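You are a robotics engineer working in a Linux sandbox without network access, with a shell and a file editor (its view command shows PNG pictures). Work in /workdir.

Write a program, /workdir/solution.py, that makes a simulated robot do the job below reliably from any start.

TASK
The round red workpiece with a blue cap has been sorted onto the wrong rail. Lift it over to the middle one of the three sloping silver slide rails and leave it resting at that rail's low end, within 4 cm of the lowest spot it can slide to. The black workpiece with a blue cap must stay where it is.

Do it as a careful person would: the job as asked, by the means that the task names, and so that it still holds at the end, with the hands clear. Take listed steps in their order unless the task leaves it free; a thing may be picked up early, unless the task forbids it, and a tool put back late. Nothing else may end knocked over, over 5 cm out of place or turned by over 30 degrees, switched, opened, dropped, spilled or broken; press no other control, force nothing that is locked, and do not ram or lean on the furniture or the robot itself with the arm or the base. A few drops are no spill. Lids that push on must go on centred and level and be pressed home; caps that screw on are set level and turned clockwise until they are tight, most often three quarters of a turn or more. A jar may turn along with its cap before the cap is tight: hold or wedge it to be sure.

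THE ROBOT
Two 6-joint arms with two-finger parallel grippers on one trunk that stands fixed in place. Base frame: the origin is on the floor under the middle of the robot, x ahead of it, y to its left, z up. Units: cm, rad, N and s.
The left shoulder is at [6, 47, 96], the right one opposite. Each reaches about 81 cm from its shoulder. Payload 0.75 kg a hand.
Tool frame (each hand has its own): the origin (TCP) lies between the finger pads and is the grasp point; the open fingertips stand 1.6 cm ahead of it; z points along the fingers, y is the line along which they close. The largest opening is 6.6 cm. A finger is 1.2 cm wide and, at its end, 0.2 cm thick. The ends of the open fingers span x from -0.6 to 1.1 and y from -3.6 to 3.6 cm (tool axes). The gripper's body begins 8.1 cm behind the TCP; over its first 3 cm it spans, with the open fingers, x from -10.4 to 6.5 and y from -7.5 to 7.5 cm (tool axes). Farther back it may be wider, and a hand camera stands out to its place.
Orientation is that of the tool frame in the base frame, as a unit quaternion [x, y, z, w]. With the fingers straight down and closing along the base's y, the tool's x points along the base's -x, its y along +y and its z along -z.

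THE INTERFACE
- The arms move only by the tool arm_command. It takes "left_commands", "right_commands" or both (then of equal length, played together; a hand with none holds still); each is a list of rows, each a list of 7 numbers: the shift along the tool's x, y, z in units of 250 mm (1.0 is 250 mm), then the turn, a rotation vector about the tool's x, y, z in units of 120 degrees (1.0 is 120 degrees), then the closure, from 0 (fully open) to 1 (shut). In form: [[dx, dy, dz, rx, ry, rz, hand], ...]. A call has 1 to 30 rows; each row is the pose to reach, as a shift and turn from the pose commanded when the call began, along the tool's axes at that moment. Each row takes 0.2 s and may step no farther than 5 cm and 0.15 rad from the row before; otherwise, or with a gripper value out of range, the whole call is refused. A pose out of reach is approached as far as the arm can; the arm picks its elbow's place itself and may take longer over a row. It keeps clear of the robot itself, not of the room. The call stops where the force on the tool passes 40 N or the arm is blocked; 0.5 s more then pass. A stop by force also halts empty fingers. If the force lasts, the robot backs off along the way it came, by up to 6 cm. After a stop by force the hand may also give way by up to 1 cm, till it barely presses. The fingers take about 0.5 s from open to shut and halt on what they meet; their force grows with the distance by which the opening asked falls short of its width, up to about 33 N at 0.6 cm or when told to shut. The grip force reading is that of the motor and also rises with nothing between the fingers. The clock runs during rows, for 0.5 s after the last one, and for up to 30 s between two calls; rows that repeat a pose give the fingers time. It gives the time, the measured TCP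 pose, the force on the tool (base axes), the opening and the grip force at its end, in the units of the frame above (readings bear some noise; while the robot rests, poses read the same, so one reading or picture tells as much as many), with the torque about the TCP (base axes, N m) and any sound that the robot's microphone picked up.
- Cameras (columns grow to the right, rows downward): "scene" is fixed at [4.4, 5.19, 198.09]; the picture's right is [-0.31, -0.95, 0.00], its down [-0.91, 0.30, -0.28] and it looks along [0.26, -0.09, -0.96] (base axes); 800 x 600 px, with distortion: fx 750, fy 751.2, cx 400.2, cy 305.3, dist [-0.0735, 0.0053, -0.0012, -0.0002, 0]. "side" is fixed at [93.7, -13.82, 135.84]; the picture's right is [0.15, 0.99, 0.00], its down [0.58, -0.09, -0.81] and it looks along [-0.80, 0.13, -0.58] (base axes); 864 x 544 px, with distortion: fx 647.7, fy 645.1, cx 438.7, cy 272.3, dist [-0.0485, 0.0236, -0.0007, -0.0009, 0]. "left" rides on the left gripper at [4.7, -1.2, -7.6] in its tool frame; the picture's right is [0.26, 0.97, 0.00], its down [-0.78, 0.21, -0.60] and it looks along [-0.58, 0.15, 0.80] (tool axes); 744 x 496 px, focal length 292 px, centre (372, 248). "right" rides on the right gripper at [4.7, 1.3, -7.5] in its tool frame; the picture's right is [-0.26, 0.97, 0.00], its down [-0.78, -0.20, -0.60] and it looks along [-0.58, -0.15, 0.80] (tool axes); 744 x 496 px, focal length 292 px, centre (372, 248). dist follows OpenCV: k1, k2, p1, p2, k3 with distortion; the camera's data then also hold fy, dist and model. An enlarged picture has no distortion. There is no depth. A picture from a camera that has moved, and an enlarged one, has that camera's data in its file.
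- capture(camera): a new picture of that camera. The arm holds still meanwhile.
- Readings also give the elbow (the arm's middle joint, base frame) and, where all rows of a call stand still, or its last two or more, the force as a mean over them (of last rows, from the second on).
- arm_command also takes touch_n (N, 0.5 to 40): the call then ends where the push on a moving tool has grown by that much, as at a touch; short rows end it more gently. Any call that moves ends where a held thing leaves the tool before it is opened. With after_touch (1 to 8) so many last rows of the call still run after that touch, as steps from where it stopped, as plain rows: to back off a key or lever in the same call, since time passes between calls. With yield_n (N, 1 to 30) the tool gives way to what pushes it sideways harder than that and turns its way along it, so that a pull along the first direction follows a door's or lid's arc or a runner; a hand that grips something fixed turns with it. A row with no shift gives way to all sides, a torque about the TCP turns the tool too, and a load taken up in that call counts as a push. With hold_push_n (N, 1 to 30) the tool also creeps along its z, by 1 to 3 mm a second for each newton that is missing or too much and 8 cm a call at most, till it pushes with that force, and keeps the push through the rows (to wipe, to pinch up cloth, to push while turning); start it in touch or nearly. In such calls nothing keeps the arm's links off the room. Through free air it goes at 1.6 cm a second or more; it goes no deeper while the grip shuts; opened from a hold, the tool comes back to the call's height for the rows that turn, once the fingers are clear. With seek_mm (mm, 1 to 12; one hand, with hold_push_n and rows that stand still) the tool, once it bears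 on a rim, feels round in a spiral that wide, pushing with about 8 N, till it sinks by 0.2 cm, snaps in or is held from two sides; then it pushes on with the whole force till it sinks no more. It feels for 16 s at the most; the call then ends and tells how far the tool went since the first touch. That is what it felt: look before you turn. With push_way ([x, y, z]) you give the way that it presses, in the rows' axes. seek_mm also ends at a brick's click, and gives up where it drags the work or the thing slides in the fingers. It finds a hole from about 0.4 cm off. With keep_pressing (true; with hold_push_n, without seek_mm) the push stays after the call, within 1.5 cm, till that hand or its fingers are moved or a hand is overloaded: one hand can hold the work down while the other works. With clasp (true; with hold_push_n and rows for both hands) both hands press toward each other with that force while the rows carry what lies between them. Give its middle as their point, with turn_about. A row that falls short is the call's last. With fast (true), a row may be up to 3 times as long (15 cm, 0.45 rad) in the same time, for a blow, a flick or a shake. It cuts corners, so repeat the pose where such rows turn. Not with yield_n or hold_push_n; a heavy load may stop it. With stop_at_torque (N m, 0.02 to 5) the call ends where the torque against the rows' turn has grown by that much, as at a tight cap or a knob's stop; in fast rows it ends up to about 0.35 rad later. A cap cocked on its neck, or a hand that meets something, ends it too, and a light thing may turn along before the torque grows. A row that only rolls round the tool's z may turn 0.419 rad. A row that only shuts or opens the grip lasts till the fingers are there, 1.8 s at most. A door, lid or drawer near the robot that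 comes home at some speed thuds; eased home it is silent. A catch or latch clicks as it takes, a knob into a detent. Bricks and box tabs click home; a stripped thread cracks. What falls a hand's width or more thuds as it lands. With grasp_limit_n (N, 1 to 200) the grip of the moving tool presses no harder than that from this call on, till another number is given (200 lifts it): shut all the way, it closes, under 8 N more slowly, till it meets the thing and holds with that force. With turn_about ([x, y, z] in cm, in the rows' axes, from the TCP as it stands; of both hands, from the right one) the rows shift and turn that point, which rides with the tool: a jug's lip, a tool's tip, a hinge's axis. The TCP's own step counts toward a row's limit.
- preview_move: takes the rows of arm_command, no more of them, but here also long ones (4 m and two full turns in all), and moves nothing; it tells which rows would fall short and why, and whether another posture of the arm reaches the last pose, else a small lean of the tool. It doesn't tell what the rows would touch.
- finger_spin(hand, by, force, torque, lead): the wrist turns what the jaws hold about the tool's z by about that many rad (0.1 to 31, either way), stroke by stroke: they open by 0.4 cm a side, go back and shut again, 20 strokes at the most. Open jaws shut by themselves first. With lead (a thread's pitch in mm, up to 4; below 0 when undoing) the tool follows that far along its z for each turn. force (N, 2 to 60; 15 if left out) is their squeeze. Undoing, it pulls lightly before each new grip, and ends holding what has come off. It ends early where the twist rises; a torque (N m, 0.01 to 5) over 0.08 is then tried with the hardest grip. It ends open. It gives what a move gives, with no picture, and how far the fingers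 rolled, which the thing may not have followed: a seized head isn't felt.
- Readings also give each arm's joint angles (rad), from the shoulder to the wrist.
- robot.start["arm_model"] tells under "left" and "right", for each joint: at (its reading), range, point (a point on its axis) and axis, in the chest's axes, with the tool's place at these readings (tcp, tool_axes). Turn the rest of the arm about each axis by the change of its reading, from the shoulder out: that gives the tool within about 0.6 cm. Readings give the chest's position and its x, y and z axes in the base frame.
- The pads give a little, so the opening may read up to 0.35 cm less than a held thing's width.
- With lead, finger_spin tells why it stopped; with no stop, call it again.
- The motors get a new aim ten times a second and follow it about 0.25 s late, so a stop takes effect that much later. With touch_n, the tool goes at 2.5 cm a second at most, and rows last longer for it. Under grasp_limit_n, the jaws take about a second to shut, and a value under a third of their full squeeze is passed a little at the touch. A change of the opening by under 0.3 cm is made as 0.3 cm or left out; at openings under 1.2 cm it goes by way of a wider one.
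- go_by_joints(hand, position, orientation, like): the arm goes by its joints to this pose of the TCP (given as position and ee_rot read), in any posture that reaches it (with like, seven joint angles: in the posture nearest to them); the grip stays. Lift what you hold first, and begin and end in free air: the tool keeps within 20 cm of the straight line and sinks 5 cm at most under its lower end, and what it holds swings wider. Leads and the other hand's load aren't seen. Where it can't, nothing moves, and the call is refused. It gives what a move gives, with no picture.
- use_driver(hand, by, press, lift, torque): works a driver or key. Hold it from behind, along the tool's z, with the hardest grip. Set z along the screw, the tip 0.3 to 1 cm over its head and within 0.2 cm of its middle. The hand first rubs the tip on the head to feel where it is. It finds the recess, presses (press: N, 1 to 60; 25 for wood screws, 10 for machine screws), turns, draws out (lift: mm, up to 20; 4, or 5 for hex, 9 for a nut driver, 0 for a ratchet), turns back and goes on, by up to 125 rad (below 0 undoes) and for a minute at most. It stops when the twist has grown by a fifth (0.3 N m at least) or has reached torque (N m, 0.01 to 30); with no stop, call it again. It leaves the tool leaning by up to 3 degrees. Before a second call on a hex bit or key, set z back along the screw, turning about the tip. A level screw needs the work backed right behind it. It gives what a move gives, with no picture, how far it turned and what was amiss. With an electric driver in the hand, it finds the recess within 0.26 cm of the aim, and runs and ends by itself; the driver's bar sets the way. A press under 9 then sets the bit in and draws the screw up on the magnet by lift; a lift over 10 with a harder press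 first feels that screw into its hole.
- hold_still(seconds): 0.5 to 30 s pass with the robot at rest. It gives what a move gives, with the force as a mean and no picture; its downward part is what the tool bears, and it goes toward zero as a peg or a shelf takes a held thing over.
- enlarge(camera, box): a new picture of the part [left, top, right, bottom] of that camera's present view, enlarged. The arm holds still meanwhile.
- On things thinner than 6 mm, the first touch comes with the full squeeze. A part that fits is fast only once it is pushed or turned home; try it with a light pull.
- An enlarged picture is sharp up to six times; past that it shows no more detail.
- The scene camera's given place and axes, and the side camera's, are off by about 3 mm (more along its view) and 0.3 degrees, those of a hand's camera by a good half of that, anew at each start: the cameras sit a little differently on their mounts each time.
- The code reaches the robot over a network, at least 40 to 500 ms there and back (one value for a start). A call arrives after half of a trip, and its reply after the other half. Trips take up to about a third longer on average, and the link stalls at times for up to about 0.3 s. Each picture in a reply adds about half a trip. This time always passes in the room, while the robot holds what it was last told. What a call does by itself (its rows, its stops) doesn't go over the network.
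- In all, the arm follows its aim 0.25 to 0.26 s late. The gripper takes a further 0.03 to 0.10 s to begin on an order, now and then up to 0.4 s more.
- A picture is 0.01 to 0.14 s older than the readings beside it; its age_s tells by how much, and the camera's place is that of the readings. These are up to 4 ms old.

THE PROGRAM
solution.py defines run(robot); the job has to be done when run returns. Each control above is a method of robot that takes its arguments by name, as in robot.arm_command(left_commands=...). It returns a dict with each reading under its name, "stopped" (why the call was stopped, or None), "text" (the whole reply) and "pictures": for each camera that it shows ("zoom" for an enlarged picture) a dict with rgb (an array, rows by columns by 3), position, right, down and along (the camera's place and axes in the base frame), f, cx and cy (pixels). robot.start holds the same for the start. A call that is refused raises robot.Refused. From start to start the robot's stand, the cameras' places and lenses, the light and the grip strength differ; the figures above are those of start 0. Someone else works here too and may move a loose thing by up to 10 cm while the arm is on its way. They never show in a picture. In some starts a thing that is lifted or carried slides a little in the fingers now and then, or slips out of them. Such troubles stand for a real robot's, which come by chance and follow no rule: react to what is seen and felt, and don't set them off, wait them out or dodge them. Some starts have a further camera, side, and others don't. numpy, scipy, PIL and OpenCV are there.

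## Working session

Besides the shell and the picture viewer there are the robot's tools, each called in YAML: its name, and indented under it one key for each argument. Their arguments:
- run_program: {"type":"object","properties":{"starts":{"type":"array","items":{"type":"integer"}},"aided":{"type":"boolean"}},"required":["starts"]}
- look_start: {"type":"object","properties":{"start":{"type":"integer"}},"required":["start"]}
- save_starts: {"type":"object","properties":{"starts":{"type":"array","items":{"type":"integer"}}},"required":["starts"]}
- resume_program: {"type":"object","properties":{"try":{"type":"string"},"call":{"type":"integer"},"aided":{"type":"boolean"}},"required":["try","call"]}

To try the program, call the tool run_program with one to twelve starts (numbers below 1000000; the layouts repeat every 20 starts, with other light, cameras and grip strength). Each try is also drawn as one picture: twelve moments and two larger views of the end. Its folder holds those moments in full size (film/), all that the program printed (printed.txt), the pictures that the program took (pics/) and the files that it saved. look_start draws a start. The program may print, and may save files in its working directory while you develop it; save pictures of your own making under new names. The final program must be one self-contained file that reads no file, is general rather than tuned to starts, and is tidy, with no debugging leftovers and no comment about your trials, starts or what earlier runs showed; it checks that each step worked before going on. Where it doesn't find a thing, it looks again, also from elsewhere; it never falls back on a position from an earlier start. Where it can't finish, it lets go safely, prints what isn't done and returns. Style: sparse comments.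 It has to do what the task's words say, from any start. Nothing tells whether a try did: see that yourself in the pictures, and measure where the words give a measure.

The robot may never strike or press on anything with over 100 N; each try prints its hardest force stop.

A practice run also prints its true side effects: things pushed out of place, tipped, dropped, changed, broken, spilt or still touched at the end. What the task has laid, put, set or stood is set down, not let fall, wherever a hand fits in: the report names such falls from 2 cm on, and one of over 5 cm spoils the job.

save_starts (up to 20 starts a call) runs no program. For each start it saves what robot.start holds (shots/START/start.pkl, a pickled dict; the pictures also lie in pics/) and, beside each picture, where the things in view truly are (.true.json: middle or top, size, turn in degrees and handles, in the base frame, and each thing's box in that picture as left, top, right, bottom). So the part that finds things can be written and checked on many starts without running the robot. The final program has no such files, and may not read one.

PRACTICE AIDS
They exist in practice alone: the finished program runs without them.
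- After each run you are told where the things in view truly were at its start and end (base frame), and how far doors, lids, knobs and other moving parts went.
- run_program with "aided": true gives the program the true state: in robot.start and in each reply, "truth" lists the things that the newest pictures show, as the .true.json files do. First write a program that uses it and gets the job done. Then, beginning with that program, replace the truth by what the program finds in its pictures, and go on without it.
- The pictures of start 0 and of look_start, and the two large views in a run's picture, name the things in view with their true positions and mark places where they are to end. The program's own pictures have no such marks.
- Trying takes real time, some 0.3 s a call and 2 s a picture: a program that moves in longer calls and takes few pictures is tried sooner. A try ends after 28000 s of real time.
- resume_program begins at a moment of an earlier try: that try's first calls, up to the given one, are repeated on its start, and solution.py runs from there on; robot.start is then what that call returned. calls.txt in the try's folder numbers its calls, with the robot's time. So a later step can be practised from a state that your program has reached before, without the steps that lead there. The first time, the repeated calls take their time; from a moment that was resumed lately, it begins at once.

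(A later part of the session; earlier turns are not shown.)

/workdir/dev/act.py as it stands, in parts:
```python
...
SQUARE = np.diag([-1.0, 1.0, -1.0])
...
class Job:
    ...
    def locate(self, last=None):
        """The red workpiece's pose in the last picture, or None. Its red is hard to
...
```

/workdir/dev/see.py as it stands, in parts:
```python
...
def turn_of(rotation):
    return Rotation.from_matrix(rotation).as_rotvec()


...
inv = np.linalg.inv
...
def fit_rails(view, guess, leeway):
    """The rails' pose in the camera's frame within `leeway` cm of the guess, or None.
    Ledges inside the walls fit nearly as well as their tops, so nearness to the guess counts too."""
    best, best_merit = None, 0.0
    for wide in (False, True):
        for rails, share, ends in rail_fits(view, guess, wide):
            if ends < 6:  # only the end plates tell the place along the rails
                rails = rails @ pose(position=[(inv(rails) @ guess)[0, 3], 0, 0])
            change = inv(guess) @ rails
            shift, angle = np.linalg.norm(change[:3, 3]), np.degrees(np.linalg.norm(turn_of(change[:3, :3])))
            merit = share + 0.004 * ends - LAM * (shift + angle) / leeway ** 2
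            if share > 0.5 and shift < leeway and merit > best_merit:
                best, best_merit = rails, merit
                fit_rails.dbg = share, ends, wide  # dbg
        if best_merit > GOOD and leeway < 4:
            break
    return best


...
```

```bash
cd /workdir; cat dev/act.py; cat dev/tail.py; cat dev/build.sh; cat dev/final.sh
```

```text
class Unfinished(Exception):
    pass


class Arm:
    """Straight moves that first take up the slack which friction leaves in the three big joints."""
    GIVE = np.array([4.0, 7.0, 3.6]) * 1e-3  # rad per N m

    def __init__(self, robot, hand):
        self.robot, self.hand, self.reading = robot, hand, robot.start
        self.model = robot.start['arm_model'][hand]
        self.joints = [j for j, axis in enumerate(self.model['axis']) if np.any(axis)]
        self.friction = np.array([[0.4, 4.0, 2.4], [-0.4, -2.2, -1.9]])  # N m, turning back and forth
        self.closure = 0.0

    @property
    def tool(self):
        return pose(Rotation.from_quat(self.reading[self.hand + '_ee_rot']).as_matrix(),
                    self.reading[self.hand + '_position'])

    @property
    def angles(self):
        return np.array(self.reading[self.hand + '_joint angles'])[self.joints]

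    @property
    def opening(self):
        return self.reading[self.hand + '_gripper_width']

    @property
    def squeeze(self):
        return self.reading[self.hand + '_finger_force']

    def state(self):
        """The Jacobian and the torques on the three big joints."""
        frame, axes, points = np.eye(4), np.zeros((6, 3)), np.zeros((6, 3))
        for k, (j, angle) in enumerate(zip(self.joints, self.angles)):
            axes[k], points[k] = frame[:3, :3] @ self.model['axis'][j], apply(frame, self.model['point'][j])
            rotation = turn(axes[k] * (angle - self.model['at'][j]))
            frame = pose(rotation, points[k] - rotation @ points[k]) @ frame
        jacobian = np.hstack([np.cross(axes, apply(frame, self.model['tcp']) - points), axes]).T
        return jacobian, np.cross(axes[:3], points[4] - points[:3]) @ self.reading[self.hand + '_force'] / 100

    def send(self, twists):
        rows = [[*map(float, t[:3] / 25), *map(float, t[3:] / np.radians(120)), self.closure] for t in twists]
        self.reading = self.robot.arm_command(**{self.hand + '_commands': rows})
        if self.reading['stopped'] or self.reading.get('sound'): print('  STOP', self.reading['stopped'], self.reading.get('sound'))  # dbg
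        return not self.reading['stopped']

    def move(self, goal, pace=3.0):
        """Goes to a pose, `pace` cm a row. False if the move was stopped."""
        tool, before, (jacobian, load) = self.tool, self.angles[:3], self.state()
        twist = np.r_[goal[:3, 3] - tool[:3, 3], turn_of(goal[:3, :3] @ tool[:3, :3].T)]
        wanted = np.linalg.lstsq(jacobian, twist, rcond=1e-5)[0][:3]
        slack = (load - self.friction[(wanted > 0).astype(int), range(3)]) * np.sign(wanted)
        taken = (np.abs(wanted) > [0.002, 0.002, 0.005]) & (slack > 0.2 * (self.friction[0] - self.friction[1]))
        lead = jacobian[:, :3] @ (taken * np.sign(wanted) * np.minimum(slack * self.GIVE, 0.055))
        count = int(np.ceil(max(np.linalg.norm(twist[:3]) / pace, np.linalg.norm(twist[3:]) / 0.1, 1)))
        shares = np.arange(0 if np.linalg.norm(lead[:3]) > 0.5 else 1, min(count, 28) + 2).clip(0, count) / count
        axes = turn(jacobian[3:, :3] @ (-load * self.GIVE)) @ tool[:3, :3]
        if not self.send([((lead + share * twist).reshape(2, 3) @ axes).ravel() for share in shares]):
            return False
        moved, load = self.angles[:3] - before, self.state()[1]
        for j in np.flatnonzero(np.abs(moved) > 0.05):
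            self.friction[int(moved[j] > 0), j] += 0.4 * (load[j] - self.friction[int(moved[j] > 0), j])
        print('    mv', wanted * 1000, moved * 1000, taken * 1, load, self.reading[self.hand + '_force'])  # dbg
        return shares[-1] == 1 or self.move(goal, pace)

    def grip(self, closure):
        self.closure = closure
        self.send([np.zeros(6)] * 2)


# Tool axes in the rail frame: fingers square to the rails' floor, closing across the rails.
SQUARE = np.diag([-1.0, 1.0, -1.0])
TIPS = grid([-0.6, 1.1], [-3.6, 3.6], [FINGERTIP])
PAD = np.array([0.3, 0, 1.05])  # where the pads take the workpiece's axis, tool frame
CARRY_HEIGHT = WALL + 1.5
WIDE_OPEN = 6.3
FOOT, TOP = rings((RADIUS, 0)), rings((RADIUS, HEIGHT))
SURVEY_SPOTS = ((-3.5, 4, 12), (-3.5, -4, 12), (-8, 2, 16), (6, 4, 15), (-6, 12, 16))


def headroom(tool):
    """How far the open fingertips stand above the rails' walls."""
    x, y, z = apply(tool, TIPS).T
    over = (x > -0.8) & (np.abs(y) < RAIL_PITCH + RAIL_HALF + 0.8)
    return z[over].min(initial=50) - WALL


def extent(piece):
    """The workpiece's front edge, with room to rock onto its foot, its middle across the rails and its lowest point."""
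    foot, top = apply(piece, FOOT), apply(piece, TOP)
    x, y, z = np.vstack([foot, top]).T
    return np.array([min(x.min(), foot[:, 0].max() - 2 * RADIUS - piece[0, 2]), y.mean(), z.min()])


def nearest_lane(y):
    return RAIL_PITCH * np.clip(round(y / RAIL_PITCH), -1, 1)


def grip_pose(piece, axes, margin):
    grip = pose(axes, apply(piece, [0, 0, 2.1]) - axes @ PAD)
    return grip @ pose(position=[0, 0, min(headroom(grip) - margin, 0)])


def grip_axes(piece):
    """Tool axes that close square to the workpiece's axis, with the cap leaning to -x if the wrist turns that far."""
    x, y, _ = piece[:3, 2]
    yaw = np.arctan2(y, x) * (abs(y) > 0.22)
    return turn([0, 0, yaw if abs(yaw) < 1.9 else yaw + np.pi]) @ SQUARE


class Job:
    """Poses are in the rail frame unless named otherwise; `rails` ties it to the arm's readings."""

    def __init__(self, robot):
        self.robot = robot
        self.arms = {hand: Arm(robot, hand) for hand in ('left', 'right')}
        self.arm = self.rails = self.in_camera = self.view = self.held = None
        self.open_views = []
        self.margin = 0.3
        self.regrips = 2

    @property
    def tool(self):
        return inv(self.rails) @ self.arm.tool

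    def picture(self, camera):
        return self.robot.capture(camera=camera)['pictures'][camera]

    def travel(self, goal, arm=None):
        if not (arm or self.arm).move(goal):
            raise Unfinished('the arm met something on its way')

    def withdraw(self, height):
        for _ in range(3):
            rise = height - self.tool[2, 3]
            if rise < 0.5 or self.arm.move(self.arm.tool @ pose(position=[0, 0, -rise])):
                return
        raise Unfinished('the hand could not draw back')

    def park(self, arm):
        shoulder = np.array(arm.model['point'][1]) + self.robot.start['chest position']
        self.travel(pose(SQUARE, shoulder * [1, 0.55, 1] + [20, 0, 14]), arm)

    def prepare(self):
        """Finds the rails with the fixed cameras, chooses the nearer arm and parks the other."""
        for arm in self.arms.values():
            rise = self.robot.start['chest position'][2] + 12 - arm.tool[2, 3]
            if rise > 1:
                self.travel(pose(position=[0, 0, rise]) @ arm.tool, arm)
        cameras = [name for name in ('scene', 'side') if name in self.robot.start['pictures']]
        for _ in range(2):
            for camera in cameras:
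                score, self.rails = search_rails(View(self.picture(camera)))
                print('rails', camera, round(score, 2), self.rails[:3, 3])  # dbg
                if score > 1.15:
                    near, far = ('left', 'right') if self.rails[1, 3] > 0 else ('right', 'left')
                    self.arm = self.arms[near]
                    self.park(self.arms[far])
                    return
            for arm in self.arms.values():
                self.park(arm)
        raise Unfinished('the slide rails were not found')

    def look(self, leeway=3.2):
        """Takes a hand picture and corrects the rails' pose by up to `leeway` cm. False if they did not show."""
        arm = self.arm
        picture = self.picture(arm.hand)
        if arm.opening > WIDE_OPEN and len(self.open_views) < 4:
            self.open_views.append(View(picture))
            nominal = inv(View(self.robot.start['pictures'][arm.hand]).frame) @ Arm(self.robot, arm.hand).tool
            self.in_camera = fit_mount(self.open_views, nominal, arm.opening)
        self.view = View(picture)
        hide_fingers(self.view, self.in_camera, arm.opening)
        guess, best, best_share = self.in_camera @ inv(self.tool), None, 0.5
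        for wide in (False, True):
            rails, share, ends = fit_rails(self.view, guess, wide)
            if ends < 6:  # only the end plates tell the place along the rails
                rails = rails @ pose(position=[(inv(rails) @ guess)[0, 3], 0, 0])
            change = inv(guess) @ rails; self.dbg = share, ends, change  # dbg
            print('  look wide %d share %.2f ends %d' % (wide, share, ends), 'change', change[:3, 3], np.degrees(turn_of(change[:3, :3])), 'tool', (inv(rails) @ self.in_camera)[:3, 3], np.degrees(turn_of((inv(rails) @ self.in_camera)[:3, :3] @ SQUARE)))  # dbg
            if share > best_share and np.linalg.norm(rails[:3, 3] - guess[:3, 3]) < leeway:
                best, best_share = rails, share
            if best_share > 0.72 and leeway < 4:
                break
        if best is not None:
            self.rails = arm.tool @ inv(self.in_camera) @ best
        else: print('  LOOK REJECTED')  # dbg
        return best is not None

    def locate(self, last=None):
        """The red workpiece's pose in the last picture, or None. Its red is hard to
        tell from above, so it is followed by its outline from its `last` pose."""
        camera = self.tool @ inv(self.in_camera)
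        fits = [] if last is None else [fit_piece(self.view, inv(camera) @ last)]
        if not fits or fits[0][1] < 0.7:
            fits += find_pieces(self.view, camera[2, :3])
        fits = [(camera @ piece, share) for piece, share in fits if share > 0.5]
        for piece, share in fits: print('  piece', piece[:3, 3], piece[:3, 2], round(share, 2))  # dbg
        fits = [fit for fit in fits if np.linalg.norm(fit[0][:3, 3]) < 28 and fit[0][2, 3] < 6]
        return max(fits, key=lambda fit: fit[1])[0] if fits else None

    def find_rails(self):
        for y in (0, 5, -5):
            self.travel(self.rails @ pose(SQUARE, [LOWEST, y, 24]))
            if self.look(leeway=6.5):
                return
        raise Unfinished('the hand camera did not find the slide rails')

    def survey(self):
        """Looks from one place after another until the rails and the red workpiece show."""
        for spot in SURVEY_SPOTS:
            self.travel(self.rails @ pose(SQUARE, spot))
            piece = self.locate() if self.look() else None
            if piece is not None:
                return piece
        raise Unfinished('the red workpiece was not found')

    def pick(self, piece):
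        """Comes down on the workpiece in ever shorter steps and grips it. False if that failed."""
        axes, height = grip_axes(piece), 7.0
        for _ in range(14):
            above = grip_pose(piece, axes, self.margin) @ pose(position=[0, 0, -height])
            if not self.arm.move(self.rails @ above, 0.5 + height / 2):
                return False
            self.look()
            piece = self.locate(piece)
            if piece is None:
                return False
            x, y, z = (inv(grip_pose(piece, axes, self.margin)) @ self.tool)[:3, 3]
            aside = max(abs(x), abs(y)) / 0.45
            print('pick', round(height, 2), np.array([x, y, -z]))  # dbg
            if aside < 1 and -0.28 < z < 0.17:
                break
            if aside > 2 - 0.3 * z or z > -0.28:
                height = max(-z, 3.0)
            else:
                height = max(-0.45 * z - 0.45, 0.0)
        else:
            return False
        self.held = inv(self.tool) @ piece
        self.arm.grip(1.0)
        print('grip', self.arm.opening, self.arm.reading['right_finger_force'])  # dbg
        if self.arm.opening > 2 * RADIUS + 0.6:  # the fingertips caught the walls
            self.margin += 0.15
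        return self.holding()

    def holding(self):
        return self.arm.squeeze > 5 and abs(self.arm.opening - 2 * RADIUS) < 0.6

    def inspect(self):
        """Looks how the held workpiece sits in the fingers, where it may have sunk or swung."""
        self.look()
        guesses = [self.held] + [pose(turn([0, swing, 0]), PAD + [0, 0, sink]) @ pose(position=-PAD) @ self.held
                                 for sink in (0, 0.8) for swing in (-0.4, 0, 0.4)]
        best_share = 0.5
        for guess in guesses:
            piece, share = fit_piece(self.view, self.in_camera @ guess)
            if share > best_share:
                self.held, best_share = inv(self.in_camera) @ piece, share
            if share > 0.7:
                break
        print('  held', self.held[:3, 3], self.held[:3, 2], round(best_share, 2), self.arm.opening)  # dbg

    def level_axes(self):
        """Tool axes that bring the held workpiece's foot as flat to the floor as the arm may lean.
        One that leans far toward the robot is laid across the rail, from where a new grip stands it up."""
        x, _, z = SQUARE @ self.held[:3, 2]
        tilt = np.arctan2(x, z)
        if tilt < -0.6:
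            return turn([0, 0, np.pi / 2]) @ SQUARE
        return turn([0, -np.clip(tilt, -0.2, 0.5) * (abs(tilt) > 0.2), 0]) @ SQUARE

    def bring(self, axes, place):
        """Moves the held workpiece so that its `extent` is `place`, the fingertips staying above the walls."""
        goal = pose(axes, place - extent(pose(axes) @ self.held))
        goal[2, 3] -= min(headroom(goal) - 0.15, 0)
        crossing = abs(goal[1, 3] - self.tool[1, 3]) > RAIL_HALF
        return self.arm.move(self.rails @ goal, 4.3 if crossing else 0.4 + 0.6 * max(place[2], 0))

    def carry(self):
        """Takes the held workpiece over to the middle rail and lowers it to the floor, just short
        of the end plate. If it sags in the fingers before the crossing, it is put back for a new grip."""
        lane, last = 0.0, np.inf
        for _ in range(16):
            self.inspect()
            front, y, low = extent(self.tool @ self.held)
            sagged = apply(self.held, [0, 0, HEIGHT])[2] > 0.9 and self.held[2, 2] < -0.6
            if sagged and self.regrips and lane == 0 and abs(y) > RAIL_PITCH - 1:
                lane, self.regrips = nearest_lane(y), self.regrips - 1
                print('REGRIP')  # dbg
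            axes = self.level_axes()
            aligned = (abs(y - lane) < (1.0 if low < WALL - 0.4 else 0.3 + 0.35 * max(low - WALL, 0))
                       and 0.2 < front < 2.3 + 0.4 * low and np.linalg.norm(turn_of(axes.T @ self.tool[:3, :3])) < 0.3)
            print('carry low %.2f y %.2f front %.2f room %.2f' % (low, y, front, headroom(self.tool)), aligned)  # dbg
            if not aligned and low < WALL + 0.6:
                axes, place = self.tool[:3, :3], [front + np.clip(2 - front, 0, 2) * (front > -2), y, CARRY_HEIGHT]
            elif not aligned:
                place = [2, lane, CARRY_HEIGHT]
            elif low < 0.2 or headroom(self.tool) < 0.25 or last - 0.08 < low < 0.6:
                return
            else:
                height = WALL + 0.4 if low > WALL + 0.9 else max(0.45 * low - 0.35, -0.08)
                place = [1.1 + 0.3 * height, lane, height]
            last = low
            if not self.bring(axes, place):
                self.withdraw(self.tool[2, 3] + 1.5)
            if not self.holding():
                print('LOST', self.arm.opening)  # dbg
                return
        self.put_down()

    def put_down(self):
        """Lowers the held workpiece into the nearest rail without looking."""
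        lane = nearest_lane(extent(self.tool @ self.held)[1])
        for height in (CARRY_HEIGHT, 0.3):
            self.bring(self.level_axes(), [2, lane, height])

    def release(self):
        """Opens the fingers and draws back; between the walls they open only part of the way at first."""
        if headroom(self.tool) > 0.1:
            self.arm.grip(0.0)
        if self.arm.opening < WIDE_OPEN:
            print('NARROW', self.arm.opening, headroom(self.tool))  # dbg
            self.arm.grip(0.3)
            self.withdraw(self.tool[2, 3] + 1.5)
            self.arm.grip(0.0)
        self.withdraw(10)

    def sort(self):
        self.prepare()
        self.find_rails()
        for attempts_left in range(8, -1, -1):
            piece = self.survey()
            front, y, low = extent(piece)
            if -0.7 < front < 2.5 and abs(y) < 1.2 and abs(low) < 0.8 and piece[2, 2] > 0.97:
                return
            if attempts_left:
                if self.pick(piece):
                    self.carry()
                self.release()
        raise Unfinished('the red workpiece does not stand at the low end of the middle rail')

    def clear_hand(self):
        if self.in_camera is not None:
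            if self.holding():
                self.put_down()
            self.release()
            self.withdraw(22)


def run(robot):
    job = Job(robot)
    try:
        job.sort()
        print('The red workpiece rests at the low end of the middle rail.')
    except (Unfinished, robot.Refused) as reason:
        print(f'Not done: {reason}.')
    try:
        job.clear_hand()
    except (Unfinished, robot.Refused) as reason:
        print(f'The hand is not clear: {reason}.')


import pickle
np.set_printoptions(precision=2, suppress=True, linewidth=200)
_run = run


class _Spy:
    def __init__(self, robot):
        self.robot, self.start, self.Refused = robot, robot.start, robot.Refused
        self.log = [('start', {}, robot.start)]

    def __getattr__(self, name):
        def call(**kw):
            r = getattr(self.robot, name)(**kw)
            self.log.append((name, kw, r))
            if name == 'capture':
                print('  #%d' % (len(self.log) - 1), [(t['centre'], t['tilt']) for t in r.get('truth', []) if t['name'] == 'capped workpiece'])
            return r
        return call


def run(robot):
    import sys, io, contextlib
    spy, buf = _Spy(robot), io.StringIO()
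    try:
        with contextlib.redirect_stdout(buf):
            _run(spy)
    finally:
        for name, kw, r in spy.log:
            for p in r.get('pictures', {}).values():
                p['rgb'] = cv2.imencode('.jpg', p['rgb'], [1, 97, cv2.IMWRITE_JPEG_SAMPLING_FACTOR, cv2.IMWRITE_JPEG_SAMPLING_FACTOR_444])[1]
        pickle.dump(spy.log, open('log.pkl', 'wb'))
        text = buf.getvalue()
        open('out.txt', 'w').write(text)
        print([l for l in text.splitlines() if l.startswith(('Not', 'The'))][0][:60], {k: text.count(k) for k in ('STOP', 'LOST', 'REGRIP', 'REJECTED', 'NARROW', 'grip ', 'pick ', 'carry ') if k in text})
#!/bin/bash
cd /workdir; cat dev/see.py dev/act.py ${@:-dev/tail.py} > solution.py; python3 -m py_compile solution.py && echo built
#!/bin/bash
cd /workdir; cat dev/see.py dev/act.py | grep -v '# dbg$' > solution.py; python3 -m py_compile solution.py && echo built final
awk 'length>120{print FILENAME": "FNR": "length}' solution.py; grep -n 'print(\|open(\|truth\|dbg' solution.py; wc -l solution.py
python3 -m pyflakes solution.py 2>/dev/null
```

```bash
cd /workdir; python3 - <<'E'
import re
s=open('dev/see.py').read()
s=s.replace("LAM * (shift + angle)","0.35 * (shift + angle)").replace("best_merit > GOOD","best_merit > 0.8")
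open('dev/see.py','w').write(s)
a=open('dev/act.py').read()
i=a.index("        guess, best, best_share = self.in_camera @ inv(self.tool), None, 0.5")
j=a.index("    def locate(self")
new='''        guess = self.in_camera @ inv(self.tool)
        rails = fit_rails(self.view, guess, leeway)
        if rails is not None:
            change = inv(guess) @ rails  # dbg
            print('  look share %.2f ends %d wide %d' % fit_rails.dbg, 'change', change[:3, 3], np.degrees(turn_of(change[:3, :3])), 'tool', (inv(rails) @ self.in_camera)[:3, 3], np.degrees(turn_of((inv(rails) @ self.in_camera)[:3, :3] @ SQUARE)))  # dbg
            self.rails = arm.tool @ inv(self.in_camera) @ rails
        else: print('  LOOK REJECTED')  # dbg
        return rails is not None

'''
a=a[:i]+new+a[j:]
a=a.replace("if -0.7 < front < 2.5","if -2 < front < 2.5")
open('dev/act.py','w').write(a)
E
grep -n "LAM\|GOOD" dev/see.py dev/act.py; cat dev/ev2.py; cat dev/rp.py; dev/build.sh
```

```text
"""sequential replay against truth; usage: ev2.py "[(LAM,GOOD,noise),...]" """
exec(open('/workdir/dev/rp.py').read())
import multiprocessing as mp, itertools
D=pickle.load(open('dev/set1.pkl','rb'))
def one(a):
    global LAM,GOOD
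    run,(LAM,GOOD,noise)=a; out=[]; base=None; rng=np.random.default_rng(1)
    for d in D:
        if d['name'].split('#')[0]!=run: continue
        v=view_of(d); tool=v.frame@NOM; cam=tool@inv(d['mount'])
        guess=d['guess'] if base is None else inv(cam)@base
        if noise and base is not None: guess=guess@pose(turn(rng.normal(size=3)*0.01*noise),rng.normal(size=3)*[0.5,0.5,0.3]*noise)
        t=time.process_time(); r=fit_rails(v,guess,6.5 if base is None else 3.2); t=time.process_time()-t
        base=cam@(guess if r is None else r); f=guess if r is None else r
        e=apply(inv(f),d['cc'])-d['true'] if d['true'] is not None else None
        out.append((d['name'],r is None,e,err(d,f),t,d['ends'],d['first']))
    return out
if __name__=='__main__':
    cv2.setNumThreads(1); runs=sorted({d['name'].split('#')[0] for d in D})
    with mp.Pool(2) as P:
        for prm in eval(sys.argv[1]):
            R=sum(P.map(one,[(r,prm) for r in runs],1),[]); E=np.array([r[2] for r in R if r[2] is not None])
            print(prm,'rej',sum(r[1] for r in R),'truth: max',abs(E).max(0),'n>0.4',(abs(E).max(1)>0.4).sum(),'of',len(E),'t %.2f'%np.mean([r[4] for r in R]),[(r[0],r[2].round(1).tolist()) for r in R if r[2] is not None and abs(r[2]).max()>0.4][:5])
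            print('     unlabelled vs ref:',[(r[0][4:],r[3].round(1).tolist()) for r in R if r[2] is None and r[5]>15 and not r[6] and abs(r[3]).max()>0.5][:12],flush=True)
exec(open('/workdir/dev/replay.py').read())
import json,glob,os
def pics(d):
    out=[]
    for f in sorted(glob.glob(d+'/pics/*.png')):
        p=json.load(open(f[:-4]+'.json')); p['rgb']=cv2.imread(f)[...,::-1]; out.append((os.path.basename(f)[:-4],p))
    return out
def replay(d):
    """yields name, view, camera pose in the rail frame"""
    P=pics(d); rails=None
    for n,p in P:
        if n.endswith('scene') and not n.startswith('000'): rails=search_rails(View(p))[1]
    cam=np.array([[-0.26,0.97,0],[-0.78,-0.2,-0.6],[-0.58,-0.15,0.8]]).T
    nominal=inv(pose(Rotation.from_matrix(cam).as_matrix(),[4.7,1.3,-7.5]))
    R=[(n,p) for n,p in P if n.endswith('right') and not n.startswith('000')]
    mount=fit_mount([View(p) for n,p in R[:4]],nominal,6.59)
    for k,(n,p) in enumerate(R):
        v=View(p); hide_fingers(v,mount,6.59); guess=inv(v.frame)@rails
        fit=fit_rails(v,guess,k==0)
        if fit[1]<0.7: fit=max([fit,fit_rails(v,guess,True)],key=lambda f:f[1])
        if fit[1]>0.5: rails=v.frame@fit[0]
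        yield n,v,inv(fit[0]),mount,fit[1]
S0=pickle.load(open('/workdir/shots/0/start.pkl','rb'))
NOM=inv(View(S0['pictures']['right']).frame)@pose(Rotation.from_quat(S0['right_ee_rot']).as_matrix(),S0['right_position'])
def reading(p,opening):
    t=View(p).frame@NOM
    return {'right_ee_rot':Rotation.from_matrix(t[:3,:3]).as_quat(),'right_position':t[:3,3],'right_gripper_width':opening,'pictures':{'right':p}}
def is_open(p):
    v=View(p); m=np.zeros_like(v.free,bool)
    for s in (-1,1): m|=v.cover(apply(NOM,finger_corners(3.9,s,1.5)))
    return np.median(v.rgb.mean(2)[m])>55
def fake_log(d):
    P=pics(d); st=dict(S0); st.update(reading(dict(P)['000_right'],6.59)); log=[('start',{},st)]
    for n,p in P:
        if n.startswith('000'): continue
        if n.endswith('right'):
            r=reading(p,6.59 if is_open(p) else 3.9); log+=[('arm_command',{'right_commands':0},r),('capture',{'camera':'right'},r)]
        else: log.append(('capture',{'camera':n[4:]},{'pictures':{n[4:]:p}}))
    return log
_load=load
def load(d): return _load(d) if os.path.exists(d+'/log.pkl') else fake_log(d)
def view_of(d):
    p=dict(d['pic']); p['rgb']=cv2.imdecode(p['rgb'],1); v=View(p); hide_fingers(v,d['mount'],d['opening']); return v
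def err(d,f,ref=None): return (inv(f)@d['mount'])[:3,3]-(inv(d['ref'] if ref is None else ref)@d['mount'])[:3,3]
built
```

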